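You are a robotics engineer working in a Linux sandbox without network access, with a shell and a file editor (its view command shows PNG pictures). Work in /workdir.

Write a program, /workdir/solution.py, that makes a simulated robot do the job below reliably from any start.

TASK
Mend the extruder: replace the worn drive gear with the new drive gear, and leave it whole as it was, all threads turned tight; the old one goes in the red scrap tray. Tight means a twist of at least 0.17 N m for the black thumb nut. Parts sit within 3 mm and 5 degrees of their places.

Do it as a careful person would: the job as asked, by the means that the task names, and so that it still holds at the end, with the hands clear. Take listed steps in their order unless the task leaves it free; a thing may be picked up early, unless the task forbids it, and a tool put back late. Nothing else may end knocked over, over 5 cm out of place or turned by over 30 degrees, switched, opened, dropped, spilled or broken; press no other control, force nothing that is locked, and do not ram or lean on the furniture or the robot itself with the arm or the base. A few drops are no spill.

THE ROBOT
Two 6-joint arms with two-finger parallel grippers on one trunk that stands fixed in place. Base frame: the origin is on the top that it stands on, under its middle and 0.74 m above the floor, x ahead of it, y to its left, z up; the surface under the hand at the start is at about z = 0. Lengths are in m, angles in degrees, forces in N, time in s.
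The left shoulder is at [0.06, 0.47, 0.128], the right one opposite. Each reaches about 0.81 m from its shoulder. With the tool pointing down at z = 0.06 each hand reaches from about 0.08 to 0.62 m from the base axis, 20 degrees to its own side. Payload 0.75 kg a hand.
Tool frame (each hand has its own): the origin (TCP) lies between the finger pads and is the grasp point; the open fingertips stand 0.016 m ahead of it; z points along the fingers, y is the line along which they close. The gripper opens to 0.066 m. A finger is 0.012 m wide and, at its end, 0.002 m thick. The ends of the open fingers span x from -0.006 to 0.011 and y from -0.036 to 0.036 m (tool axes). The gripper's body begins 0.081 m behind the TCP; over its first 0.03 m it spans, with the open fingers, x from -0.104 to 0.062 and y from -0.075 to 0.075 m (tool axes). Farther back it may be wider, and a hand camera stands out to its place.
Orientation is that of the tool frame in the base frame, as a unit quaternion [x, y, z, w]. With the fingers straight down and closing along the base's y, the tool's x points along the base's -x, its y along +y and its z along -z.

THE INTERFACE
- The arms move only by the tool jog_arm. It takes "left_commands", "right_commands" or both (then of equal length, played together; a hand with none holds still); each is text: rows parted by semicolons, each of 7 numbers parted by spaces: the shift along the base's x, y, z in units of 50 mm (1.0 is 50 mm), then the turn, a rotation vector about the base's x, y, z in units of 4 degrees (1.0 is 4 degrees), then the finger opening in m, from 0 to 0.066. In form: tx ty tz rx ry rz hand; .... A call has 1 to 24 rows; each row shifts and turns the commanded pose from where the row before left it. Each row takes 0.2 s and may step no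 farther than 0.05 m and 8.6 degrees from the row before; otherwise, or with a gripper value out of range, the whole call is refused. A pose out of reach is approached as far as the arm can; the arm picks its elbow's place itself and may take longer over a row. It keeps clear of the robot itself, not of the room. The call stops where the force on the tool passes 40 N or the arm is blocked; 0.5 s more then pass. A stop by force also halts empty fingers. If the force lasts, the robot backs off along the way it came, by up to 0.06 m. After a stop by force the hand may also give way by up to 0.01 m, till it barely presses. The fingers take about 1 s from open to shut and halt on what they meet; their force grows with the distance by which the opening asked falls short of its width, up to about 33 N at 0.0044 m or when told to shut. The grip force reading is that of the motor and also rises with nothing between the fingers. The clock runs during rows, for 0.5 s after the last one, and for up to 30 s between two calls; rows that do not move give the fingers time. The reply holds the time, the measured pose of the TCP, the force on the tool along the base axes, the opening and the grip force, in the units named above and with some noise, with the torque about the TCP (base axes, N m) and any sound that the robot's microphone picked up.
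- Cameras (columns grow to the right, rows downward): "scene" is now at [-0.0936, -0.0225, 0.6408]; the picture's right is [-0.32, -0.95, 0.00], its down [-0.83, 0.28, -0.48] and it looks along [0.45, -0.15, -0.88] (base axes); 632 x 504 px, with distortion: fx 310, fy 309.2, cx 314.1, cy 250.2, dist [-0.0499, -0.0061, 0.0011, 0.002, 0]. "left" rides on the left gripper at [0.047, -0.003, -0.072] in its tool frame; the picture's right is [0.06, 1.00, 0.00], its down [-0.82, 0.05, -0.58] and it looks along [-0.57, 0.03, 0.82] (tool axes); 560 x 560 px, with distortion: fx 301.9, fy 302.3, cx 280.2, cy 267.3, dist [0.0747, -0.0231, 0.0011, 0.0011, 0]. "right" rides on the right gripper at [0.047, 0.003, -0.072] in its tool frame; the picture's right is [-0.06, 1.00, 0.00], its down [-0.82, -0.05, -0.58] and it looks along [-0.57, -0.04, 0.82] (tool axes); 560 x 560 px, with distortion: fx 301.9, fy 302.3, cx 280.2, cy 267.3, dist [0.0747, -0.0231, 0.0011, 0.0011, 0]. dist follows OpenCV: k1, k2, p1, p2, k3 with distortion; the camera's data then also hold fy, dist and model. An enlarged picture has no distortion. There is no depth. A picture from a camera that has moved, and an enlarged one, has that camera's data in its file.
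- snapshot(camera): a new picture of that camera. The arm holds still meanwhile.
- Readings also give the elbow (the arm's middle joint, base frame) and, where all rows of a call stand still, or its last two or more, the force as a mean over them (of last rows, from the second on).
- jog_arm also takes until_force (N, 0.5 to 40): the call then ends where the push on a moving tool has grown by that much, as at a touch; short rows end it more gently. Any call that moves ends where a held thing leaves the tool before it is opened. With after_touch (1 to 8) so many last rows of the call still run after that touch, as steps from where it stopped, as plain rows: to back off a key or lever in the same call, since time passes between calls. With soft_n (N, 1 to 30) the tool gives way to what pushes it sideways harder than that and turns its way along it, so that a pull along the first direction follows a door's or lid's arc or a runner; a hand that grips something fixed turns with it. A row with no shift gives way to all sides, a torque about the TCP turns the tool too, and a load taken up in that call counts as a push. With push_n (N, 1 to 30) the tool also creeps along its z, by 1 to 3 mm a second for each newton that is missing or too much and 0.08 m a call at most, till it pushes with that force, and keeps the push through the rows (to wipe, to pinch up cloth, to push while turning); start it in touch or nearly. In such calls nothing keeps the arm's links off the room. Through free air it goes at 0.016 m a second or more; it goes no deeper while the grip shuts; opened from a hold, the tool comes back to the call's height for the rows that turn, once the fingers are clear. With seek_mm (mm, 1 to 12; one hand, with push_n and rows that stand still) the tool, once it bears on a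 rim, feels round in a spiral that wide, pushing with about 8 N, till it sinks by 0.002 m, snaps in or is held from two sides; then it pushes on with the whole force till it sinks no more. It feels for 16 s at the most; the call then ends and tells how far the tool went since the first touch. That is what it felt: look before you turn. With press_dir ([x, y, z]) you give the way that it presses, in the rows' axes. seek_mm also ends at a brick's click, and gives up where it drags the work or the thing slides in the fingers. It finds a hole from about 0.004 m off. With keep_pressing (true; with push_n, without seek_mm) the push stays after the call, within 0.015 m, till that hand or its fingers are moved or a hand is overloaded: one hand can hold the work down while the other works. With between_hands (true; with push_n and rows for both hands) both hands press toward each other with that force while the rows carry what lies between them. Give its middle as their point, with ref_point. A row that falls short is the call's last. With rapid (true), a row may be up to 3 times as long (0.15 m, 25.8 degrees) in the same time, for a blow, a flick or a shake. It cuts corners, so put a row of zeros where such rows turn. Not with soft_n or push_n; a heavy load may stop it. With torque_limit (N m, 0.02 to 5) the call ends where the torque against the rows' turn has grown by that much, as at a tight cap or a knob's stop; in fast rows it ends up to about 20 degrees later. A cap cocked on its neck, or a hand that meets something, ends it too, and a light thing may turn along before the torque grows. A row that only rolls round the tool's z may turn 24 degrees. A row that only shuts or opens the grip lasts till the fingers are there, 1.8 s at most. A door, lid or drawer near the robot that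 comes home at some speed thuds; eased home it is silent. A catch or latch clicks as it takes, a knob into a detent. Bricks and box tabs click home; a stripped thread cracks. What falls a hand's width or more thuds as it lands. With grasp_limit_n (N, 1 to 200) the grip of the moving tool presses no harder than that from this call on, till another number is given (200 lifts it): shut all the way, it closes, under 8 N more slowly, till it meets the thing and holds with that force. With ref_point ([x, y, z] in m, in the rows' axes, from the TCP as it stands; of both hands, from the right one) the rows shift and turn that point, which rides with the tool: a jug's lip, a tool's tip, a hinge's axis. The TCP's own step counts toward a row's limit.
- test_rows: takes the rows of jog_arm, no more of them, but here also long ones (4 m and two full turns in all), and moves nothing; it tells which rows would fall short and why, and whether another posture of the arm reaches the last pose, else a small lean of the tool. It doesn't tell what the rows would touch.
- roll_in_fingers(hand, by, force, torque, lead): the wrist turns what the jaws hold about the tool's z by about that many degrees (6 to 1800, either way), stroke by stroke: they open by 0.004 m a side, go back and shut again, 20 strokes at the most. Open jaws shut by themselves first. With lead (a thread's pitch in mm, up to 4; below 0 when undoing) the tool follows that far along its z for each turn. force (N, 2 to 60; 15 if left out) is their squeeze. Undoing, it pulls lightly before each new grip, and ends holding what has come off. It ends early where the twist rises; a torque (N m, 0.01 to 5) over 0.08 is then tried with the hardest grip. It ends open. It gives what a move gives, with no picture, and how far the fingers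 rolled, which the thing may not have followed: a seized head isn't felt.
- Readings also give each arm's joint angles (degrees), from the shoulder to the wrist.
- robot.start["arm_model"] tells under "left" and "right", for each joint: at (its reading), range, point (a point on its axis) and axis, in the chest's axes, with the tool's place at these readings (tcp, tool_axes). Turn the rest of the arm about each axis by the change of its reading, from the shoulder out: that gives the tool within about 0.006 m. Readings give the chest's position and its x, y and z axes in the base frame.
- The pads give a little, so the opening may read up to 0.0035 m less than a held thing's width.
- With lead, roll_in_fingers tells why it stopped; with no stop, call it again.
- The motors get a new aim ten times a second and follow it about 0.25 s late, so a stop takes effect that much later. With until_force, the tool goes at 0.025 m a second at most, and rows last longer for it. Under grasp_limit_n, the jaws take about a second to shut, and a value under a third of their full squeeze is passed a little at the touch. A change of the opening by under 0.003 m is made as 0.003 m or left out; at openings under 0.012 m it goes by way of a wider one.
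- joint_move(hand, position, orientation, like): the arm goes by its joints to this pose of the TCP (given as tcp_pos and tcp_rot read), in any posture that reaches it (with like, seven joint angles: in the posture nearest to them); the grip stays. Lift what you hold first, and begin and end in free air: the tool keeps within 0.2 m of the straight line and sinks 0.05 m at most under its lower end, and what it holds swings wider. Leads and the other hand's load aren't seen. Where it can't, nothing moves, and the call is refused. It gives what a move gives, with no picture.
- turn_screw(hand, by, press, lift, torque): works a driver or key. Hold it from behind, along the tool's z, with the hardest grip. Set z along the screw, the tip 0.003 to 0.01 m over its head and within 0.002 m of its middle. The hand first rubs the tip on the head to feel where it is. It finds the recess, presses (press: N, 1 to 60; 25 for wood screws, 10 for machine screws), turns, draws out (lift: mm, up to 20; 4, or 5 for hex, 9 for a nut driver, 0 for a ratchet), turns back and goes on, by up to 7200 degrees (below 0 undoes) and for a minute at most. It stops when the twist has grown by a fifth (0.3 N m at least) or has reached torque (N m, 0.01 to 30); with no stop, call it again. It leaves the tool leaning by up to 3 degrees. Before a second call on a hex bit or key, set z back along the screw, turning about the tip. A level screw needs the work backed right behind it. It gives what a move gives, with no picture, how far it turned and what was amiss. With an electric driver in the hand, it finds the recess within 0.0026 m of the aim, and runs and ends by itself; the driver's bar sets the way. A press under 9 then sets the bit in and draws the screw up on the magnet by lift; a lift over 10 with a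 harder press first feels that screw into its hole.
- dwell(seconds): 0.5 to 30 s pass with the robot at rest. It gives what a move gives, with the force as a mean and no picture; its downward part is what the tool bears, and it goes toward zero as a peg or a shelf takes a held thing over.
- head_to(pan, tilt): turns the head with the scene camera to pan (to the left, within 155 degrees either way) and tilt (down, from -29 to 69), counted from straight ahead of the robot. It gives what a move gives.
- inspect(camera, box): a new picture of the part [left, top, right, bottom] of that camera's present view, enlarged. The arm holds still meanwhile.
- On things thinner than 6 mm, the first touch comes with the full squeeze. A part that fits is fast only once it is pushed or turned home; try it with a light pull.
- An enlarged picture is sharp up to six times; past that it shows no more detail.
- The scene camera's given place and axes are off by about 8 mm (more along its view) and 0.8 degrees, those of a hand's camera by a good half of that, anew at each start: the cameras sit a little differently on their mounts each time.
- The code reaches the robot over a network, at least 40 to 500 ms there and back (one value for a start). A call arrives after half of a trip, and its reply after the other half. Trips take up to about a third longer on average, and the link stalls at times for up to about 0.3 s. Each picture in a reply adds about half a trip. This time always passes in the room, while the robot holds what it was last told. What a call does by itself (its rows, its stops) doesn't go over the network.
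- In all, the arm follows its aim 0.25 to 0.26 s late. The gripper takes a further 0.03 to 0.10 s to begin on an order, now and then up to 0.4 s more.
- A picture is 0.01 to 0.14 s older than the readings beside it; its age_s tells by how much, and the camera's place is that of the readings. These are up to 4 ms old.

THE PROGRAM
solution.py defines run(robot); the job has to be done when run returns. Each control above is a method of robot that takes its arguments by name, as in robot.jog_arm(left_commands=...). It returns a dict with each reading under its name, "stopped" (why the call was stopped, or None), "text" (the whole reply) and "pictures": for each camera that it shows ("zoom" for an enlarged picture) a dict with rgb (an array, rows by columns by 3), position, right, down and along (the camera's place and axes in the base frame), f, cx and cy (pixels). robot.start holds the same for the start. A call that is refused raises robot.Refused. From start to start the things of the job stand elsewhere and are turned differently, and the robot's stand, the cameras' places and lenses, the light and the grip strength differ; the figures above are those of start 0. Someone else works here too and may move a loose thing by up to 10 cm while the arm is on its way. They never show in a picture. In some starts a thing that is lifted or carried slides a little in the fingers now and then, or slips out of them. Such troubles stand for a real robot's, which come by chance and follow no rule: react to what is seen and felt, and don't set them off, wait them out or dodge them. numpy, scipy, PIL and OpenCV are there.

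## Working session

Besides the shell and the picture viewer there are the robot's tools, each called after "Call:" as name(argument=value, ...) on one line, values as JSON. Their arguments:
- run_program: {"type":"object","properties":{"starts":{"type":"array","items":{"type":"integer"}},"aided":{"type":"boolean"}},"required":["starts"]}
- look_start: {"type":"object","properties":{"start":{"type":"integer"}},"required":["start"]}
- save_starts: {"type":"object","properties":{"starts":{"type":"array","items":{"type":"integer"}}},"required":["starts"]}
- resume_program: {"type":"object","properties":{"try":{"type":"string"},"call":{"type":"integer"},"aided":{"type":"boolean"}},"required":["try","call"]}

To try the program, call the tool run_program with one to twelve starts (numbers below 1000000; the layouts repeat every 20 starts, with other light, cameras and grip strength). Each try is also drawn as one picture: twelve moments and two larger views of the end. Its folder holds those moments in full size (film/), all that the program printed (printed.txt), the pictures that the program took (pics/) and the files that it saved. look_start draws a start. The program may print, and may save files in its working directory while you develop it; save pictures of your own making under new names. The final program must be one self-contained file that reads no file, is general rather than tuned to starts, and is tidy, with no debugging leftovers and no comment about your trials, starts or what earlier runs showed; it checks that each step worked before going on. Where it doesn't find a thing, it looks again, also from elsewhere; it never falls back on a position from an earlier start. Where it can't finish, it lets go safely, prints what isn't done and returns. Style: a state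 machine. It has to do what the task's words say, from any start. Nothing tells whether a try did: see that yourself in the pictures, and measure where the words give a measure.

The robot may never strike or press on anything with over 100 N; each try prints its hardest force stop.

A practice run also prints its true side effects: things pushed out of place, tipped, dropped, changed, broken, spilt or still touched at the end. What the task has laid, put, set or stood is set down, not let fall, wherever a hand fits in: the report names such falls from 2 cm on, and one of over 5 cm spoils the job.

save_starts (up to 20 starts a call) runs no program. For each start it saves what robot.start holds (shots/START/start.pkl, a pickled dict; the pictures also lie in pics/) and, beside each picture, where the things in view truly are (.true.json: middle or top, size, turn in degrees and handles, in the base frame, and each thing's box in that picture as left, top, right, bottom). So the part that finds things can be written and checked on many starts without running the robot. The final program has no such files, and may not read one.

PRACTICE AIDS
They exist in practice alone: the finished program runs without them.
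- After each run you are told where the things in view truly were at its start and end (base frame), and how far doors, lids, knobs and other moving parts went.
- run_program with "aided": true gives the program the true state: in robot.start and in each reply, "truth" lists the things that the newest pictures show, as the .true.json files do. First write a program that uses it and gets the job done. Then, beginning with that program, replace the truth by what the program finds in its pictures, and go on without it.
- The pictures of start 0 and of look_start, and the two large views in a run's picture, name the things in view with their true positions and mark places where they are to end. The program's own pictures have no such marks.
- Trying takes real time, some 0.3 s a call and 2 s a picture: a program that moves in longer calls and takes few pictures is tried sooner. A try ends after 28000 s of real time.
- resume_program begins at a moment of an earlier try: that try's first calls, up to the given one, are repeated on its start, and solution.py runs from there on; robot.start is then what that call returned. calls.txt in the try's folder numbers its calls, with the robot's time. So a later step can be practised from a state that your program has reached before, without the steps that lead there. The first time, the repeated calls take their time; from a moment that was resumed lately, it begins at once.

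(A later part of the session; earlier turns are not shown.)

```bash
cd /workdir; cat src/e_job.py
```

```text
# ------------------------------------------------------------------ the job

WHOLE = [NEW_GEAR, COVER, NUT]
TRAVEL = 145         # height of the tool between places
TRUNK = np.array([[0, 0, z] for z in np.arange(0, 0.6, 0.02)]         # the head's pole, then its thicker foot
                 + [turn([0, 0, yaw]) @ [0.016, 0, z] for yaw in range(-120, 121, 30) for z in np.arange(0, 0.15, 0.02)])
BOARD = np.array([[0.14 * u, y, 0.265 * u] for u in np.linspace(0, 1, 11) for y in np.linspace(-0.21, 0.21, 15)])
CORE = np.array([[x, 0, z] for x in (-0.02, 0, 0.02) for z in (0.045, 0.076)])
ROOM = 32            # from the gripper to the points of the trunk, the leaflet's board and the extruder's core
SNUG, TIGHT = 0.28, 0.37     # twist readings (N m), the wrist's friction included: the least, and the one to aim at
SEATED = 2           # a part counts as seated up to this height over its seat
THREAD_PITCH, THREAD_LENGTH = 1.0, 6.2
NUT_OPENING = 36
LEDGES = {2: np.inf, 12: 90, 58: 40, 74: 40, 90: 40}    # heights where a part may lie, so far from the extruder's middle
SLIPS = sorted(product((0, 12, -12, 25, -25), (0, -5, -10, 5)), key=lambda slip: abs(slip[0]) + abs(slip[1]))
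MAX_SETBACKS, MAX_STEPS, MAX_STROKES = 16, 150, 60


def in_reach(T):
    return -0.2 < T[0, 3] < 0.55 and abs(T[1, 3]) < 0.5


class Job:
    """The state machine. Each state is a method; what is known of the things decides the next one."""

    def __init__(self, robot):
        self.robot = robot
        self.left, self.right = self.arms = Arm(robot, "left"), Arm(robot, "right")
        self.random = np.random.default_rng(0)
        self.scene, self.scene_shift, self.obstacles = None, np.zeros(3), TRUNK
        self.extruder = self.leaflet = None
        self.unturned = None                     # the extruder's pose before the nut is turned
        self.trays = {}                          # their poses
        self.stack = [WORN_GEAR, COVER, NUT]     # what is on the extruder, from below
        self.rise = 0                            # height of the top one over its seat
        self.places = {}                         # poses of the parts that lie about
        self.lost = {}                           # last known poses of the parts that are missing
        self.holder = self.held = self.in_hand = None
        self.setbacks = 0
        self.upset = self.ready = self.surveyed = self.scrapped = self.tight = self.checked = False

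    # ---- the machine

    def next_part(self):
        """The loose part that is due: one that lies on the extruder, the worn gear for the tray, then what the stack lacks."""
        for part, T in self.places.items():
            if part.foot(T)[2] > 0.04:
                return part
        if self.stack != WHOLE[:len(self.stack)] or self.stack == WHOLE or self.rise > SEATED:
            return None
        return WHOLE[len(self.stack)] if self.scrapped else WORN_GEAR

    def next_state(self):
        if self.upset:
            return self.regroup
        if not self.surveyed:
            return self.survey
        if self.held is WORN_GEAR:
            return self.scrap
        if self.held:
            return self.fit if self.ready and self.held is self.next_part() else self.park
        if self.lost:
            return self.search
        if self.next_part():
            return self.pick_up
        if self.stack != WHOLE:
            return self.unscrew if self.stack[-1] is NUT else self.take_off
        if not self.tight:
            return self.tighten
        return None if self.checked else self.check

    def run(self):
        for _ in range(MAX_STEPS):
            state = self.next_state()
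            if state is None:
                print("the extruder is mended")
                return
            self.enter(state)
            if self.setbacks >= MAX_SETBACKS:
                break
        self.give_up()

    def enter(self, state):
        print(state.__name__)
        try:
            state()
        except (Setback, self.robot.Refused) as setback:
            print(f"  {setback}")
            self.setbacks += 1
            self.upset = True

    def give_up(self):
        self.enter(self.regroup)
        if self.held:
            self.enter(self.park)
        self.enter(self.withdraw)
        undone = [f"the {part.name} is not fitted" for part in WHOLE if part not in self.stack or WORN_GEAR in self.stack]
        undone += ["the worn gear is not in the scrap tray"] * (not self.scrapped)
        undone += ["the nut is not tight"] * (not self.tight)
        print("not done:", ", ".join(undone) or "the last check")

    # ---- states

    def withdraw(self):
        for arm in self.arms:
            self.rest(arm)

    def survey(self):
        """Draw the arms back and find the things with the scene camera; after a setback, from another angle."""
        self.withdraw()
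        pan, nod = self.random.uniform(-1, 1, 2) * min(self.setbacks, 3) * [5, 2]
        self.robot.head_to(pan=pan, tilt=62 + nod)
        self.scene = self.scene_view()
        self.find_extruder()
        self.find_leaflet()
        for tray in (SCRAP_TRAY, PARTS_TRAY):
            if not self.find_tray(self.scene, tray, 25) and tray not in self.trays:
                raise Setback(f"the {tray.colour.__name__} tray is not in sight")
        if WORN_GEAR in self.stack:
            self.places[NEW_GEAR] = raised(self.trays[PARTS_TRAY], PARTS_TRAY.floor)
        self.surveyed = True

    def unscrew(self):
        arm = self.nearer_arm(NUT)
        self.approach_nut(arm)
        self.hold(arm, NUT, self.undo_nut(arm))
        self.draw_off()

    def take_off(self):
        part = self.stack[-1]
        arm = self.right if part is WORN_GEAR else self.nearer_arm(part)
        self.overlook(arm)
        seat = self.extruder @ raised(part.seat, self.rise)
        cost, goal = cheapest((cost + tilt(turned(y=180) @ T) / 6, T) for group in part.grasps(seat, 0.4 * part.hole)
                              for cost, T in [self.easiest(arm, part, group)])
        if not np.isfinite(cost):
            raise Setback(f"the {arm.side} arm does not reach the {part.name}")
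        goal = inv(self.extruder) @ goal
        arm.opening = (part.width + 18) * MM
        self.travel(arm, raised(self.extruder @ goal, 45))
        self.see_extruder(arm)
        arm.descend(self.extruder @ goal)
        self.shut_on(arm, part, self.extruder @ raised(part.seat, self.rise))
        self.draw_off()

    def park(self):
        self.put_down(self.free_spots())

    def scrap(self):
        arm = self.holder
        self.see_scrap_tray(arm)
        self.put_down([(0, raised(self.trays[SCRAP_TRAY], SCRAP_TRAY.floor)[:3, 3])])
        self.see_scrap_tray(arm)

    def pick_up(self):
        """Take up the part that is due. If it has moved, note where it is now and begin anew."""
        part = self.next_part()
        arm, goal = self.plan_pick(part)
        self.make_way(arm)
        arm.opening = (part.width + 18) * MM
        self.travel(arm, raised(goal, 45))
        goal = self.see_part(arm, part, goal, 35)
        if goal is not None:
            arm.descend(goal, 0.9)
            goal = self.see_part(arm, part, goal, 0)
        if goal is not None:
            spot = part.foot(self.places[part])
            arm.settle(goal, 0.9)
            self.shut_on(arm, part, self.places[part])
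            arm.go(raised(arm.pose, 20), step=8)
            self.ready = self.see_held()
            if not self.ready:
                self.set_down(part.stood(arm.pose @ self.in_hand, spot) @ arm.pose)

    def fit(self):
        """Put the held part on its post, after a look past it at the extruder. If the grip does not allow it, park it."""
        arm, part = self.holder, self.held
        cost, goal = self.seating(arm, part, self.in_hand)
        self.ready = np.isfinite(cost)
        if self.ready:
            asides = [at(*self.extruder[:2, 1] * side, part.entry + 25) @ goal for side in (-40, 40)]
            self.travel(arm, min(asides, key=lambda T: self.cost(arm, T)))
            self.review_grip()
        if self.ready:
            self.see_extruder(arm, 8)
            self.engage()
        if self.ready:
            self.lower()
            self.leave_on_post()

    def tighten(self):
        arm = self.nearer_arm(NUT)
        self.approach_nut(arm)
        for _ in range(MAX_STROKES):
            first, last = self.stroke(arm)
            self.grip_nut(arm, last)
            press, pace = 4.5 if self.rise > 4 else 0, 22 if self.rise > 2 else 8
            resisted = self.turn_nut(arm, first - last, press, pace=pace, torque_limit=0.15)[1]
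            if resisted and self.rise > 3:       # the thread has not started straight
                self.grip_nut(arm, first)
                self.turn_nut(arm, last - first, press=3)
            elif resisted and self.twist_home(arm, first, last):
                self.tight = True
                return
        raise Setback("the nut does not get tight")

    def check(self):
        for part in (COVER, NUT):
            if not self.is_seated(part):
                self.tight = False
                raise Setback(f"the {part.name} is not seated")
        self.withdraw()
        self.checked = True

    def regroup(self):
        """After a setback: leave a part that is on a post there, and free the fingers of the nut."""
        self.upset = self.ready = self.surveyed = False
        for arm in self.arms:
            if arm is not self.holder:
                self.release_nut(arm)
        if self.held:
            self.holder.push(self.holder.pose)
            miss = self.off_seat()
            if self.holder.empty:
                self.lose(self.held, self.holder.pose @ self.in_hand)
            elif norm(miss[:2]) < 5 and miss[2] < self.held.entry - 2:
                self.lower()
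                self.leave_on_post()

    def search(self):
        """Find a missing part: on its post, wherever the scene camera shows its colour, or round where it last was."""
        part, last = next(iter(self.lost.items()))
        if last[2, 3] > 0.02 and self.found_on_post(part):
            return
        here = part.middle(last) * [1, 1, 0]
        suspects = self.suspects(self.scene, part, here)
        ring = [here + 0.13 * turn([0, 0, yaw])[0] for yaw in self.random.uniform(0, 90) + np.arange(0, 360, 90)]
        spots, visited = [*suspects[:1], here, *suspects[1:], *ring, *[T[:3, 3] for T in self.trays.values()]], []
        best, sure = (None, 0), 0.52 if part.tooth else 0.7
        while spots and best[1] < sure:
            spot = spots.pop(0)
            if all(apart(spot, other) > 40 for other in visited) and (arm := self.hover(spot)):
                visited.append(spot)
                view = arm.look()
                for tray in self.trays:
                    self.find_tray(view, tray, 7)
                for suspect in self.suspects(view, part, here):
                    if best[1] < sure:
                        best = likeliest([best, self.identify(arm.look(suspect, 60 if part.tooth else 110), part, suspect)])
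                if best[1] > 0.3:
                    spots.insert(0, part.middle(best[0]))
        if best[1] < sure - 0.12:
            raise Setback(f"the {part.name} is not to be found")
        self.note(part, part.aligned(best[0], last))

    # ---- what is where

    def note(self, part, T):
        self.places[part] = T @ turned(z=rolled(T)) if part.tooth and part.attitude(T) == 1 else T
        self.lost.pop(part, None)
        if part is WORN_GEAR:
            self.scrapped = np.abs(apply(inv(self.trays[SCRAP_TRAY]), part.middle(T))).max() < 48 * MM

    def unplace(self, part):
        self.places.pop(part, None)
        if part in self.stack:
            self.stack.remove(part)
            self.rise = 0

    def hold(self, arm, part, in_hand):
        self.unplace(part)
        self.holder, self.held, self.in_hand = arm, part, in_hand
        self.ready = False

    def lose(self, part, T):
        print(f"  the {part.name} is missing")
        self.unplace(part)
        self.lost[part], self.surveyed = T, False
        if part is self.held:
            self.holder.opening = (part.width + 18) * MM
            self.holder = self.held = None

    # ---- finding things

    def scene_view(self, box=None):
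        reply = self.robot.inspect(camera="scene", box=box) if box else self.robot.snapshot(camera="scene")
        view = View(reply["pictures"]["zoom" if box else "scene"])
        view.pose[:3, 3] += self.scene_shift
        return view

    def assembly(self, without=()):
        return joined((BODY, at()), *[(part.shape, raised(part.seat, self.rise * (part is self.stack[-1])))
                                      for part in self.stack if part not in without])

    def find_extruder(self):
        known = self.extruder
        patches = [T[:3, 3] for T, sides in self.scene.patches(red, 0.075) if in_reach(T) and 20 < sides[0] < 105]
        for centre in sorted(patches, key=lambda centre: centre[0] if known is None else apart(centre, known)):
            x, y = np.clip(self.scene.project(centre + [0, 0, 0.075]), [75, 60], self.scene.size - [75, 60]).astype(int).tolist()
            search = Search(self.scene_view([x - 75, y - 60, x + 75, y + 60]), self.assembly(),
                            upright(centre, 0), MIDDLE[:3, 3], (30, 30, 10, 1, 1, 300))
            yaws = heading(known) + np.arange(-80, 81, 5) if self.calibrated else range(0, 360, 5)
            T, score = search.scan([search.swung(search.guess, z=yaw) for yaw in yaws], 45, 10)
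            if score > 0.48:
                T = upright(self.scene.at_height(self.scene.project(T[:3, 3]), 0), heading(T))
                if not self.calibrated or norm(gap(known, T) / [15, 15, 15, 6, 6, 6]) > 1:
                    self.extruder = T
                return
        if not self.lost:        # a missing part may be what hides it
            raise Setback("the extruder is not in sight")

    def find_leaflet(self):
        """Search the table beyond the extruder for the leaflet, so as to keep clear of it."""
        guess = upright(self.extruder[:3, 3] * [1, 0, 0] + [0.18, 0, 0], 0)
        search = Search(self.scene, LEAFLET, guess, np.zeros(3), (150, 150, 6, 1, 1, 20))
        starts = [guess @ at(x, y) @ turned(z=yaw) for x in range(-120, 121, 60) for y in range(-200, 201, 100)
                  for yaw in range(-24, 25, 4)]
        T, score = search.scan(starts, 60, 10)
        if score > 0.45:
            self.leaflet, self.obstacles = T, np.r_[TRUNK, apply(T, BOARD)]

    def find_tray(self, view, tray, tolerance):
        """Note the tray's pose if the view shows a square of its colour and, within the tolerance (mm), of its size."""
        miss, T = cheapest((np.abs(sides - tray.side).max(), T) for T, sides in view.patches(tray.colour, 0.72 * tray.height * MM)
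                           if in_reach(T) and apart(T, self.extruder) > 80)
        if miss < tolerance:
< truncated lines 327-614 >
...ater + whim + tilt(turned(y=180) @ goal) / 100, (arm, goal)))
        if not options:
            raise Setback(f"no arm reaches the {part.name}")
        return cheapest(options)[1]

    def shut_on(self, arm, part, T):
        arm.set_fingers(0)
        in_hand = inv(arm.pose) @ T
        if abs(arm.width - part.span(in_hand)) > 3:
            arm.set_fingers(part.width + 18)
            raise Setback(f"the fingers missed the {part.name}")
        in_hand[1, 3] -= part.middle(in_hand)[1]
        self.hold(arm, part, in_hand)

    def let_go(self):
        """Open the fingers and lift them clear. The part counts as missing until it has been seen."""
        arm, part = self.holder, self.held
        arm.set_fingers(round(arm.width) + 14)
        self.lost[part] = arm.pose @ self.in_hand
        self.holder = self.held = None
        arm.go(raised(arm.pose, 25), step=8)

    def see_held(self, view=None):
        """Measure how the part lies in the fingers, where it may have slid or swung. Is it still well held?"""
        arm, part = self.holder, self.held
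        if arm.empty:
            raise Setback(f"the {part.name} slipped out of the fingers")
        guess, pads = arm.pose @ part.squared(self.in_hand), arm.pose @ at(PAD, 0, TIPS - 4)
        view = view or arm.look(guess[:3, 3], 100 if part.tooth else 190)
        best, doubt = (guess, 0), (1.5, 1.5, 2, 2.5, 5, 8 if part.tooth else 1)
        for swing, slide in SLIPS:
            start = raised(pads @ turned(y=swing) @ inv(pads) @ guess, slide)
            best = likeliest([best, self.find_part(view, part, start, doubt, 10)])
            if best[1] > part.good:
                break
        for _ in range(4):
            starts = [best[0] @ at(z=part.height) @ turned(y=swing) @ at(z=-part.height) for swing in (0, -6, 6)]
            better = likeliest(self.find_part(view, part, start, doubt) for start in starts)
            if better[1] < best[1] + 0.018:
                break
            best = better
        if best[1] < part.good - 0.15:
            return False
        self.in_hand = inv(arm.pose) @ best[0]
        return -1 < (inv(best[0]) @ pads)[2, 3] / MM < part.height + 1

    def review_grip(self, view=None):
        self.ready = self.see_held(view) and np.isfinite(self.easiest(self.holder, self.held, [self.over_seat(0)])[0])
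        return self.ready

    def draw_off(self):
        """Lift the held part straight up until it is clear of the posts; the extruder has to stay down."""
        arm, part = self.holder, self.held
        start, standing, stalls = arm.pose, self.extruder, 0
        while (left := part.entry + 8 - self.off_seat()[2]) > 3:
            height = gap(start, arm.pose)[2]
            stopped = arm.push(raised(start, height + min(left + 3, 10) + 2 * stalls), step=5)
            stalls += gap(start, arm.pose)[2] < height + 2
            if stopped or stalls > 3:
                raise Setback(f"the {part.name} does not lift off")
        self.see_held()
        self.see_extruder(arm, 3)
        if gap(standing, self.extruder)[2] > 6:
            arm.push(start, step=5)
            self.extruder = standing
            raise Setback(f"the {part.name} takes the extruder along")

    def free_spots(self):
        """Bare places on the table, each with a penalty for being crowded or awkward to reach."""
        taken = [(self.extruder, 160), *[(T, 120) for T in self.trays.values()], *[(T, 85) for T in self.places.values()]]
        tall = self.obstacles[self.obstacles[:, 2] > 0.05]
        around = np.array([[x, y, 0] for x in np.linspace(-0.05, 0.05, 9) for y in np.linspace(-0.05, 0.05, 9)])

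        def cost(spot):
            colours = self.scene.colours(self.scene.project(spot + around))
            odd = (colours.max(axis=0) > 1.3 * colours.min(axis=0)) | (abs(np.log(colours[1] / np.median(colours[1]))) > 0.4)
            crowding = sum(max(radius - apart(spot, T), 0) for T, radius in taken) * MM
            free = norm((tall - spot)[:, :2], axis=1).min()
            crowding += max(0.16 - free, 0) + max(0.22 - free, 0) / 10
            reaches = [norm((spot - arm.base)[:2]) for arm in (self.holder, self.nearer_arm(self.held))]
            awkward = max(0.28 - min(reaches), max(reaches) - 0.48, 0)
            return 20 * odd.mean() + 100 * crowding + 30 * awkward + norm(spot - self.extruder[:3, 3])

        spots = []
        for spot in sorted((np.array([x, y, 0]) for x in np.arange(0.04, 0.42, 0.02) for y in np.arange(-0.36, 0.37, 0.02)), key=cost):
            if len(spots) < 30 and all(apart(spot, other) > 35 for other in spots):
                spots.append(spot)
        return [(cost(spot), spot) for spot in spots]

    def put_down(self, spots):
        """Set the held part down, as upright as the grip allows, on the best of the spots."""
        arm, part = self.holder, self.held
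        lean = part.best_rest(self.in_hand)[1]
        tipping = 35 if part is COVER and part.span(self.in_hand) < part.width else 0     # from its edge it then drops flat

        def resting(spot, yaw):
            R = turned(z=yaw) @ turned(x=tipping) @ turned(y=180 - lean)
            return part.stood(R @ self.in_hand, spot) @ R

        def cost(spot, yaw):
            P = resting(spot, yaw)
            T, total = P @ self.in_hand, self.cost(arm, P) + abs(arm.roll(P) - arm.roll()) / 200
            if part.attitude(T) == 1 and part in (NUT, NEW_GEAR):    # an arm has to get at its top to right it
                righting = upright(part.middle(T), np.degrees(np.arctan2(-T[1, 2], -T[0, 2]))) @ turned(y=140) @ at(z=-12)
                total += min(40, *[self.cost(other, righting) for other in self.arms])
            return total

        _, place = cheapest((penalty + cost(spot, yaw), (spot, yaw)) for penalty, spot in spots for yaw in range(0, 360, 15))
        self.travel(arm, raised(resting(*place), 22))
        self.see_held()
        lean = np.clip(part.best_rest(self.in_hand)[1], lean - 15, lean + 15)
        self.set_down(resting(*place))

    def set_down(self, goal):
        """Lower the tool towards the goal until the part bears on something, let go, and see that it stays there."""
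        arm, part = self.holder, self.held
        arm.go(raised(goal, 6), step=8)
        stalls = 0
        for _ in range(10):
            height = gap(goal, arm.pose)[2]
            stopped = arm.push(raised(goal, height - 2.5 - 1.5 * stalls))
            stalls = stalls + 1 if height - gap(goal, arm.pose)[2] < 1 else 0
            if stopped or stalls > (0 if height < 1 else 1 if height < 6 else 2):    # higher up it may be mere friction
                break
        self.let_go()
        self.note(part, self.lost[part])
        self.see_part(arm, part, goal, 10)

    def over_seat(self, height, shift=(0, 0), swivel=0):
        """The tool's pose that holds the part so high over its seat, shifted (mm) or turned about its post."""
        part = self.held
        seat = self.extruder @ part.seat
        if part.tooth:
            swivel = heading(inv(seat) @ self.holder.pose @ self.in_hand)
        return at(*shift, height) @ seat @ at(part.hole) @ turned(z=swivel) @ at(-part.hole) @ inv(self.in_hand)

    def off_seat(self):
        """The shift (mm) and turn of the held part's hole from its seat."""
        hole = self.in_hand @ at(self.held.hole)
        return gap(self.over_seat(0) @ hole, self.holder.pose @ hole)

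    def engage(self):
        """Feel for the post with light touches round the place where the camera puts it, as long as the grip is good."""
        arm, part = self.holder, self.held
        outward = unit((self.extruder[:3, 3] - arm.base)[:2])
        for touch in range(16):
            if touch % 4 == 0:
                arm.go(self.over_seat(part.entry + 14), self.over_seat(part.entry + 6), step=8)
                view = self.see_extruder(arm, 0.8, point=(arm.pose @ self.in_hand)[:3, 3])
                if not self.review_grip(view if part.tooth else None):
                    return
            spread = min(0.12 * touch, 1.0)
            shift = self.random.normal(size=2) * spread
            arm.settle(self.over_seat(part.entry + 2.5, shift), 0.35, 2, 5)
            stalls = 0
            while stalls < 3 and (height := min(self.off_seat()[2], part.entry + 1)) > part.entry - 4.2:
                rubs = [0] if stalls == 0 else np.array([1, -1, 0]) * (0.5 * stalls + 0.5 * spread)
                stopped = arm.push(*[self.over_seat(height - 4, shift + rub * outward) for rub in rubs], step=1.5)
                stalls += 3 if stopped else height - self.off_seat()[2] < 0.8
            if not self.review_grip() or self.off_seat()[2] < part.entry - 3.2:
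                return
            arm.go(raised(arm.pose, part.entry + 5 - self.off_seat()[2]), step=8)
        raise Setback(f"the {part.name} does not go on its post")

    def lower(self):
        """Slide the engaged part down as far as it goes, wiggling it where it catches."""
        arm, part = self.holder, self.held
        floor = 7 if part is NUT else 0
        shift, stalls = np.clip(self.off_seat()[:2], -1, 1) / 2, 0
        for _ in range(40):
            height = self.off_seat()[2]
            if height < floor + min(1.8 * stalls, 3.6) or stalls > (3 if part.tooth else 12) or arm.empty:
                return
            if stalls % 4 == 2:
                self.see_held()
            wiggle = self.random.normal(size=(2, 3)) * min(0.4 * stalls, 1.5)
            arm.push(*[self.over_seat(max(height - 5, floor - 2.5), shift + w[:2] / 2, w[2]) for w in wiggle], step=2.5)
            stalls = stalls + 1 if height - self.off_seat()[2] < 0.8 else 0

    def leave_on_post(self):
        part = self.held
        self.let_go()
        if not self.found_on_post(part):
            raise Setback(f"the {part.name} is not on its post")

    # ---- turning the nut

    def at_nut(self, yaw, offset=0.5):
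        """The tool's pose for turning the nut, whose axis lies at this offset along the tool's x."""
        nut = raised(self.extruder @ NUT.seat, self.rise)
        return nut @ turned(z=yaw - heading(nut)) @ at(z=NUT.waist - 4 + TIPS) @ turned(y=180) @ at(-offset)

    def stroke(self, arm):
        """The ends of the longest run of headings that the wrist and the obstacles allow, in anticlockwise order."""
        yaws = np.arange(-150, 151, 7.5) - arm.roll(self.at_nut(0))
        rooms = np.array([self.room(self.at_nut(yaw)) for yaw in yaws])
        for margin in (ROOM, ROOM - 3, ROOM - 6):
            clear = rooms >= min(margin, np.percentile(rooms, 65))
            runs = np.split(np.arange(len(yaws)), np.flatnonzero(np.diff(clear)) + 1)
            first, last = yaws[max((run for run in runs if clear[run[0]]), key=len)[[0, -1]]]
            if last - first >= 150:
                break
        return first, last

    def approach_nut(self, arm):
        self.rise = self.height_on_post(self.overlook(arm), NUT, 5, 5)
        if self.rise is None:
            self.lose(NUT, self.extruder @ NUT.seat)
            raise Setback("the nut is not on its stud")
        arm.opening = NUT_OPENING * MM
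        self.travel(arm, raised(self.at_nut(np.mean(self.stroke(arm))), 28))
        self.see_extruder(arm, 3, [NUT])
        self.unturned = self.extruder
        arm.descend(self.at_nut(np.mean(self.stroke(arm))), 2)

    @staticmethod
    def release_nut(arm):
        if not arm.opening:
            arm.push(arm.pose, hold=1)
            arm.set_fingers(NUT_OPENING)

    def grip_nut(self, arm, yaw, offset=0.5):
        """Swing the open fingers round to the heading and shut them on the nut. Returns its pose in the hand."""
        self.release_nut(arm)
        if (low := gap(arm.pose, self.at_nut(yaw))[2]) > 2.5:
            arm.go(raised(arm.pose, low))
        if arm.spin(arm.roll(self.at_nut(yaw)) - arm.roll()):
            raise Setback("the hand cannot swing round the nut")
        height = self.height_on_post(self.see_extruder(arm, 3, [NUT]), NUT, self.rise, 0)
        self.rise = self.rise if height is None else height
        arm.settle(self.at_nut(yaw, offset))
        arm.set_fingers(0)
        if abs(arm.width - NUT.width) > 3:
            raise Setback("the fingers missed the nut")
        in_hand = inv(arm.pose) @ raised(self.extruder @ NUT.seat, self.rise)
        in_hand[1, 3] = 0
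        return in_hand

    def turn_nut(self, arm, angle, press, **options):
        """Bear down by press (mm) and turn the gripped nut anticlockwise, steering against any creep of the extruder.

        Returns how far the nut should have risen, and any stop.
        """
        creep = gap(self.unturned @ NUT.seat, self.extruder @ NUT.seat)[:2]
        back = -creep * np.clip(0.6 * (norm(creep) - 1.5), 0, 4) / (norm(creep) + 1e-6)
        arm.push(at(*back, -press) @ arm.pose, hold=1)
        roll = arm.roll()
        stopped = arm.spin(angle, **options)
        rise = (arm.roll() - roll) / 360 * THREAD_PITCH
        self.rise = max(self.rise + rise, 0)
        return rise, stopped

    def undo_nut(self, arm):
        """Turn the nut back until it is off the thread, and keep hold of it. Returns its pose in the hand."""
        undone = self.rise
        for _ in range(MAX_STROKES):
            first, last = self.stroke(arm)
            if undone > THREAD_LENGTH + 0.3 and self.rise > THREAD_LENGTH - 1.4:
                in_hand = self.grip_nut(arm, last, PAD)
                if self.comes_along(arm, in_hand):
                    return in_hand
            in_hand, start = self.grip_nut(arm, first), arm.pose
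            undone += self.turn_nut(arm, last - first, press=0)[0]
            if self.rise > THREAD_LENGTH - 1.4 and gap(start, arm.pose)[2] > 2.5:    # the hand has sprung up with it
                return in_hand
        raise Setback("the nut does not come off")

    def comes_along(self, arm, in_hand):
        """Pull lightly: does the gripped nut rise from the extruder? If not, go back down."""
        start = arm.pose
        if not arm.push(raised(start, 7)) and arm.width > NUT.width - 3:
            self.see_extruder(arm, 3, [NUT])
            if gap(self.extruder @ NUT.seat, arm.pose @ in_hand)[2] > self.rise + 2.2:
                return True
        arm.push(start)
        return False

    def twist_home(self, arm, first, last):
        """Turn the seated nut on in small steps until the twist shows that it is tight."""
        self.grip_nut(arm, min(last, (first + last) / 2 + 55), 1.5)
        twists, steady = [0], np.zeros(1)
        for _ in np.arange(4, min(last - first, 110), 4):
            if steady[-1] > TIGHT or (steady[:-15] > SNUG).any() or arm.spin(-4, hold=1):
                break
            twists.append(arm.twist)
            steady = np.convolve(twists, [0.5, 0.5], "valid")
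        print(f"  twist on the nut: {steady.max():.2f} N m")
        self.release_nut(arm)
        return steady.max() > SNUG


def run(robot):
    Job(robot).run()
```

```bash
cd /workdir; sed -n 325,620p src/e_job.py
```

```text
                           if in_reach(T) and apart(T, self.extruder) > 80)
        if miss < tolerance:
            self.trays[tray] = T
        return miss < tolerance

    def see_scrap_tray(self, arm):
        """Look at the red tray from above until it is seen in the same place twice."""
        for _ in range(4):
            before = self.trays[SCRAP_TRAY]
            self.travel(arm, self.viewpoint(arm, before[:3, 3], 165))
            if not self.find_tray(arm.look(), SCRAP_TRAY, 28):
                raise Setback("the red tray is not where it was")
            if apart(before, self.trays[SCRAP_TRAY]) < 10:
                break
        if WORN_GEAR in self.places:
            self.note(WORN_GEAR, self.places[WORN_GEAR])

    def suspects(self, view, part, near):
        """The likeliest places for a missing part among those where the view shows its colour."""
        known = [(other.shape, T) for other, T in self.places.items()] + [(LEAFLET, self.leaflet)] * (self.leaflet is not None)
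        merits = []
        for spot, strength in view.spots([part.colour, grey, dark] if part is WORN_GEAR else [part.colour], part.width, known):
            on_extruder = self.assembly().hides(apply(inv(self.extruder), view.eye), apply(inv(self.extruder), [spot]))[0]
            merits.append((strength / (1 + on_extruder) / (1 + (apart(spot, near) / 200) ** 2), spot))
        return [spot for _, spot in sorted(merits, key=lambda found: -found[0])[:4]]

    def identify(self, view, part, spot):
        """The best fit of the part in line with the spot, in any attitude, on the table or on a ledge of the extruder."""
        search = Search(view, part.shape, at(), part.middle(at()), (4, 4, 4, 6, 6, 8), self.standing(part), wary=True)

        def tried(starts, reach, count):
            shifted = [(T, merit * self.credit(search, part, T)) for start in starts for T, merit in search.shifts(start, reach, 2)]
            fits = [search.fit_anew(T) for T, _ in ranked(shifted)[:count]]
            fits += [search.fit_anew(other) for T, _ in ranked(fits)[:2] for other in part.lookalikes(T)]
            return [(T, score * self.credit(search, part, T)) for T, score in fits]

        def jostled(T):
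            nearer = unit(view.eye - part.middle(T)) * self.random.normal() * 5
            return at(*nearer) @ search.swung(T, *self.random.normal(size=3) * 9)

        feet = [view.at_height(view.project(spot), (ledge + 8) * MM) - [0, 0, 8 * MM] for ledge in LEDGES]
        feet = [foot for foot, reach in zip(feet, LEDGES.values()) if apart(foot, self.extruder) < reach]
        fits = ranked(tried([part.stood(R, foot) @ R for foot in feet for R in part.attitudes()], 18, 16))
        for _ in range(8):
            if fits and 0.25 < fits[0][1] < part.good:
                fits = ranked(fits + tried([jostled(T) for T, _ in fits[:3] for _ in range(8)], 4, 8))
        return likeliest(fits)

    def credit(self, search, part, T):
        """From 0 to 1: how far to trust a fit of the part, by its colour and by whether anything could bear it there."""
        foot = part.foot(T)[2] / MM
        astray = max(-5 - foot, foot - (95 if apart(T, self.extruder) < 60 else 15), 0) / 8
        plain = part is COVER and abs(unit(search.view.eye - part.middle(T)) @ T[:3, 2]) < 0.6     # no hole shows
        if plain and SCRAP_TRAY.shape.clearance(apply(inv(self.trays[SCRAP_TRAY]), [part.middle(T)]))[0] < 15:
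            return 0
        return search.credit(T, part.colour, 1 if plain else 0.2) / (1 + astray ** 2)

    def standing(self, part):
        """Shapes and poses of all that is on the table but the part."""
        things = [(self.assembly([part]), self.extruder), *[(tray.shape, T) for tray, T in self.trays.items()]]
        return things + [(other.shape, T) for other, T in self.places.items() if other is not part]

    def see_extruder(self, arm, doubt=3, without=(), point=None):
        """Look at the extruder from where the hand is, and note its pose. Parts to do without only hide it."""
        view = arm.look(apply(self.extruder, MIDDLE[:3, 3]) if point is None else point, 150)
        blockers = [(part.shape, self.extruder @ raised(part.seat, self.rise)) for part in {*without, *self.lost}]
        blockers += [(part.shape, T) for part, T in self.places.items()]
        if self.holder is arm:
            blockers.append((self.held.shape, arm.pose @ self.in_hand))
        swing = min(doubt / 2, 1 + doubt / 6)
        search = Search(view, self.assembly(without), self.extruder, MIDDLE[:3, 3],
                        (doubt, doubt, doubt, swing, swing, 1.5 * swing), blockers)
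        T, score = search.locate(12 + 2 * doubt, rounds=8 if doubt > 1 else 0)
        if score < 0.5:
            raise Setback("the extruder is not where it was")
        self.extruder = T
        return view

    @property
    def calibrated(self):
        return any(arm.calibrated for arm in self.arms)

    def make_way(self, arm):
        """Draw the other arm back. The first time that this one is to work, calibrate it on the extruder."""
        self.rest(self.left if arm is self.right else self.right)
        if not arm.calibrated:
            self.calibrate(arm)

    def overlook(self, arm, without=(), roll=0, lean=0):
        """Bring an empty hand over the extruder and look at it; after a setback, from another angle."""
        self.make_way(arm)
        roll += self.random.uniform(-20, 20) * min(self.setbacks, 3)
        self.travel(arm, self.viewpoint(arm, apply(self.extruder, [0, 0, 0.09]), 55, roll, lean))
        return self.see_extruder(arm, 8, {*without, *[NUT] * (NUT in self.stack)})

    def calibrate(self, arm):
        before, sightings, doubt = self.extruder, [], 5 if self.calibrated else 10
        arm.opening, arm.calibration = 0.04, np.zeros(12)
        for distance, roll, lean in ((90, 0, 0), (60, 120, 20), (55, 0, 25), (60, -120, 5)):
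            self.travel(arm, self.viewpoint(arm, apply(self.extruder, [0, 0, 0.09]), distance, roll, lean))
            view = self.see_extruder(arm, (20, 10, 8, 8)[len(sightings)])
            sightings.append((arm.q, inv(view.pose) @ self.extruder))
            self.extruder, misfit = arm.calibrate(sightings, before, doubt)
        shift = (self.extruder - before)[:3, 3]
        if misfit > 2.5 or (norm(shift) > 0.025 and not self.setbacks):
            raise Setback("the views of the extruder do not agree")
        self.extruder, misfit = arm.calibrate(sightings, before, doubt, arm.sight_fingers())
        if misfit > 2.5:
            self.extruder, _ = arm.calibrate(sightings, before, doubt)
        if not self.calibrated:
            self.scene_shift = shift
            for T in (self.scene.pose, *self.trays.values(), *self.places.values()):
                T[:3, 3] += shift
            self.find_leaflet()
        arm.calibrated = True

    def find_part(self, view, part, guess, doubt, reach=0):
        """The part's pose and the score of the fit, trying each phase of its teeth."""
        search = Search(view, part.shape, guess, np.array([0, 0, part.height * MM]), doubt)
        starts = [search.swung(guess, z=part.tooth * k / 4) for k in ((-2, -1, 0, 1) if part.tooth else (0,))]
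        best = likeliest(search.fit(T, (7, 5, 3.5, 2.5, 2, 1.5, 1.5)) for T in starts)
        if reach and best[1] < 0.7:
            if not part.tooth:
                starts = [search.swung(guess, z=yaw) for yaw in np.arange(-2 * doubt[5], 2 * doubt[5] + 1, 4)]
            best = likeliest([best, search.scan(starts, reach, 8)])
        other = likeliest(search.fit_anew(T) for T in part.lookalikes(best[0]))
        return other if other[1] > max(best[1] + 0.05, part.good) else best

    def see_part(self, arm, part, goal, reach):
        """Look at a part that lies about. Returns the goal for the tool, corrected; none if the part has moved."""
        before = self.places[part]
        level, leaning = np.abs(before[2, :3]) < 0.7, abs(tilt(before) - 90 * part.attitude(before)) > 10
        settled = level & [1, 1, not part.tooth] & (not leaning)
        doubt = (*np.where(level, 12 if reach else 2, 2), *np.where(settled, 1.2, 8))
        view = arm.look(part.middle(before), 100 if part.tooth and not reach else 150)
        search = Search(view, part.shape, before, part.middle(at()), doubt)
        T, score = self.find_part(view, part, before, doubt, reach)
        if part is COVER and tilt(T) > 20:
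            score *= self.credit(search, part, T)
        if score < part.good - 0.05:
            T, score = likeliest([(T, score), self.identify(view, part, part.middle(before))])
        if score < part.good - (0.17 if part.tooth else 0.1):
            if not reach and self.credit(search, part, before) > 0.75:     # its colour shows between the fingers
                return goal
            self.lose(part, before)
            return None
        T = part.aligned(T, before)
        self.note(part, T)
        return T @ inv(before) @ goal if apart(T, before) < 8 and norm(gap(T, before)[3:]) < 15 else None

    def height_on_post(self, view, part, near=0, spread=2):
        """How high (mm) the part sits over its seat, or None if it is not on its post."""
        seat = self.extruder @ part.seat
        fits = [self.find_part(view, part, raised(seat, z), (0.3, 0.3, 3, 0.5, 0.5, 8 if part.tooth else 0.5))
                for z in np.arange(max(near - spread, 0), near + spread + 0.1, 2)]
        T, score = likeliest(fits)
        miss = (inv(seat) @ T)[:3, 3] / MM
        return max(miss[2], 0) if score > (0.35 if part.tooth else 0.48) and norm(miss[:2]) < 2 else None

    def is_seated(self, part):
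        """Heights show badly from above, so look at the part at a slant; if it seems high, from other sides too."""
        views = (self.overlook(self.nearer_arm(part), [part], roll, 25) for roll in (0, 50, -50))
        heights = (self.height_on_post(view, part) for view in views)
        return any(height is not None and height < SEATED for height in heights)

    def found_on_post(self, part):
        """Look whether the part sits on its post. If so it joins the stack, unless it is upside down."""
        view = self.overlook(self.nearer_arm(part), [part])
        if part.tooth:
            inverted = self.extruder @ part.seat @ at(z=part.height) @ turned(y=180)
            if self.find_part(view, part, inverted, (0.3, 0.3, 0.5, 0.5, 0.5, 8))[1] > 0.36:
                self.note(part, inverted)
                return True
        height = self.height_on_post(view, part, part.entry / 2, part.entry / 2)
        if height is None:
            return False
        self.stack.append(part)
        self.lost.pop(part)
        self.rise = height
        if part is not NUT and (height < SEATED or self.is_seated(part)):
            self.rise = 0
        return True

    # ---- moving about

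    def nearer_arm(self, part):
        return min(self.arms, key=lambda arm: norm((self.extruder @ part.seat)[:3, 3] - arm.base))

    def room(self, T):
        """The distance (mm) from the gripper's body at T to the nearest obstacle or the table."""
        points = self.obstacles if self.extruder is None else np.r_[self.obstacles, apply(self.extruder, CORE)]
        local = apply(inv(T), points) / MM
        lowest = T[2, 3] / MM + np.minimum(T[2, :3] * GRIPPER_LOW, T[2, :3] * GRIPPER_HIGH).sum()
        return min(norm(np.maximum(np.maximum(GRIPPER_LOW - local, local - GRIPPER_HIGH), 0), axis=1).min(), lowest + 8)

    def cost(self, arm, T):
        """How badly T suits the arm, as a place to work at and to lift from."""
        crowding = max(ROOM + 8 - self.room(T), 0) / 4
        return arm.strain(T) + arm.strain(self.aloft(T)) / 3 + crowding ** 2

    @staticmethod
    def aloft(T):
        return raised(T, max(TRAVEL - T[2, 3] / MM, 0))

    def viewpoint(self, arm, point, distance, roll=0, lean=0):
        """A pose that points the tool at a point from so far (mm), leaning outwards or rolled as much as it needs."""
        x, y, _ = point - arm.base
        outward = upright(point, np.degrees(np.arctan2(y, x)))
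        options = [(outward @ turned(y=180 - more) @ turned(z=roll + other) @ at(z=-distance), (more - lean) / 8 + abs(other) / 10)
                   for more in range(lean, 61, 5) for other in (0, -45, 45, -90, 90)]
        return min(options, key=lambda option: self.cost(arm, option[0]) + option[1])[0]

    def hover(self, spot):
        """Bring the nearer hand high over the spot and return its arm, unless it cannot get there."""
        arm = min(self.arms, key=lambda arm: norm(spot - arm.base))
        nearest = 0.05 if abs(spot[1]) < 0.3 else 0.24       # clear of the shoulders
        T = self.aloft(self.viewpoint(arm, np.array([max(spot[0], nearest), spot[1], 0]), 155))
        if self.cost(arm, T) > 20 or not self.way(arm, T):
            return None
        self.make_way(arm)
        self.travel(arm, T)
        return arm

    def way(self, arm, T):
        """Stops from over the hand to over T: straight across, or by a detour where the hand turns. None if all are tight."""
        up, over = self.aloft(arm.pose), self.aloft(T)
        enough = min(ROOM, self.room(up) - 3, self.room(over) - 3)
        spots = [(x, np.copysign(y, arm.base[1]), max(up[2, 3], over[2, 3])) for x, y in ((0.2, 0.15), (0.24, 0.34))]
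        ways = [[over]] + [[pose(up[:3, :3], spot), pose(over[:3, :3], spot), over] for spot in spots]

        def tightest(stops):
            across = arm.route([up, *stops])[len(arm.route([up])):]
            return min(enough, *(self.room(arm.forward(q + arm.calibration[:6])[0]) for q in across))

        best = max(ways, key=tightest)
        return best if tightest(best) >= min(enough, 15) else None

    def travel(self, arm, T):
        """Up, across and down to T."""
        up, across = self.aloft(arm.pose), self.way(arm, T)
        if across is None:
            raise Setback(f"the {arm.side} arm has no clear way")
        if up[2, 3] - arm.pose[2, 3] > 4 * MM:
            arm.go(up, step=15)
        arm.anchor()
        arm.go(*across, T, step=30)

    def rest(self, arm):
        T = pose(turn([0, 180, 0]), [0.28, np.copysign(0.34, arm.base[1]), 0.2])
        if norm(gap(arm.pose, T)[:3]) > 50:
            self.travel(arm, T)

    # ---- handling parts

    def easiest(self, arm, part, poses):
        """The cost and the pose, among these, at which the arm is most at ease and the open fingers most free."""
        things = [(shape, T, 0) for shape, T in self.standing(part) if apart(T, poses[0]) < 170]
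        things += [(LEAFLET, self.leaflet, 6)] * (self.leaflet is not None)
        fingers = finger_points(part.width + 16)

        def cost(P):
            total = self.cost(arm, P) + abs(arm.roll(P) - arm.roll()) / 200
            for shape, T, margin in things if np.isfinite(total) else ():
                points = apply(P, fingers)
                free = shape.clearance(apply(inv(T), np.r_[points, points + [0, 0, 0.02]])).min() - margin
                total += (max(9 - free, 0) / 5) ** 2 + (max(2 - free, 0) / 0.7) ** 2
            return total

        return cheapest((cost(P), P) for P in poses)

    def seating(self, arm, part, in_hand):
        """The cost and the tool's pose for bringing the part to its seat as it lies in the hand."""
        if part.slant(in_hand, 0) > 62:
            return np.inf, None
        yaws = range(0, 360, 15) if part.tooth else (0,)
        return self.easiest(arm, part, [self.extruder @ part.seat @ turned(z=yaw) @ inv(in_hand) for yaw in yaws])

    def plan_pick(self, part):
        """The arm and the pose that suit the part best, where it lies and for what comes next; varied after setbacks."""
        options, T = [], self.places[part]
        for arm in self.arms:
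            for group in part.grasps(T, 0.9 * part.hole):
                cost, goal = self.easiest(arm, part, group)
                if np.isfinite(cost):
                    in_hand = inv(goal) @ T
                    later = part.slant(in_hand, part.lean) / 6
                    if part is not WORN_GEAR:
                        later = min(later + self.seating(arm, part, in_hand)[0], 35 + part.best_rest(in_hand)[0])
                    whim = self.random.uniform(0, 2) * max(self.setbacks - 1, 0)
                    options.append((cost + later + whim + tilt(turned(y=180) @ goal) / 100, (arm, goal)))
        if not options:
            raise Setback(f"no arm reaches the {part.name}")
        return cheapest(options)[1]

    def shut_on(self, arm, part, T):
        arm.set_fingers(0)
```

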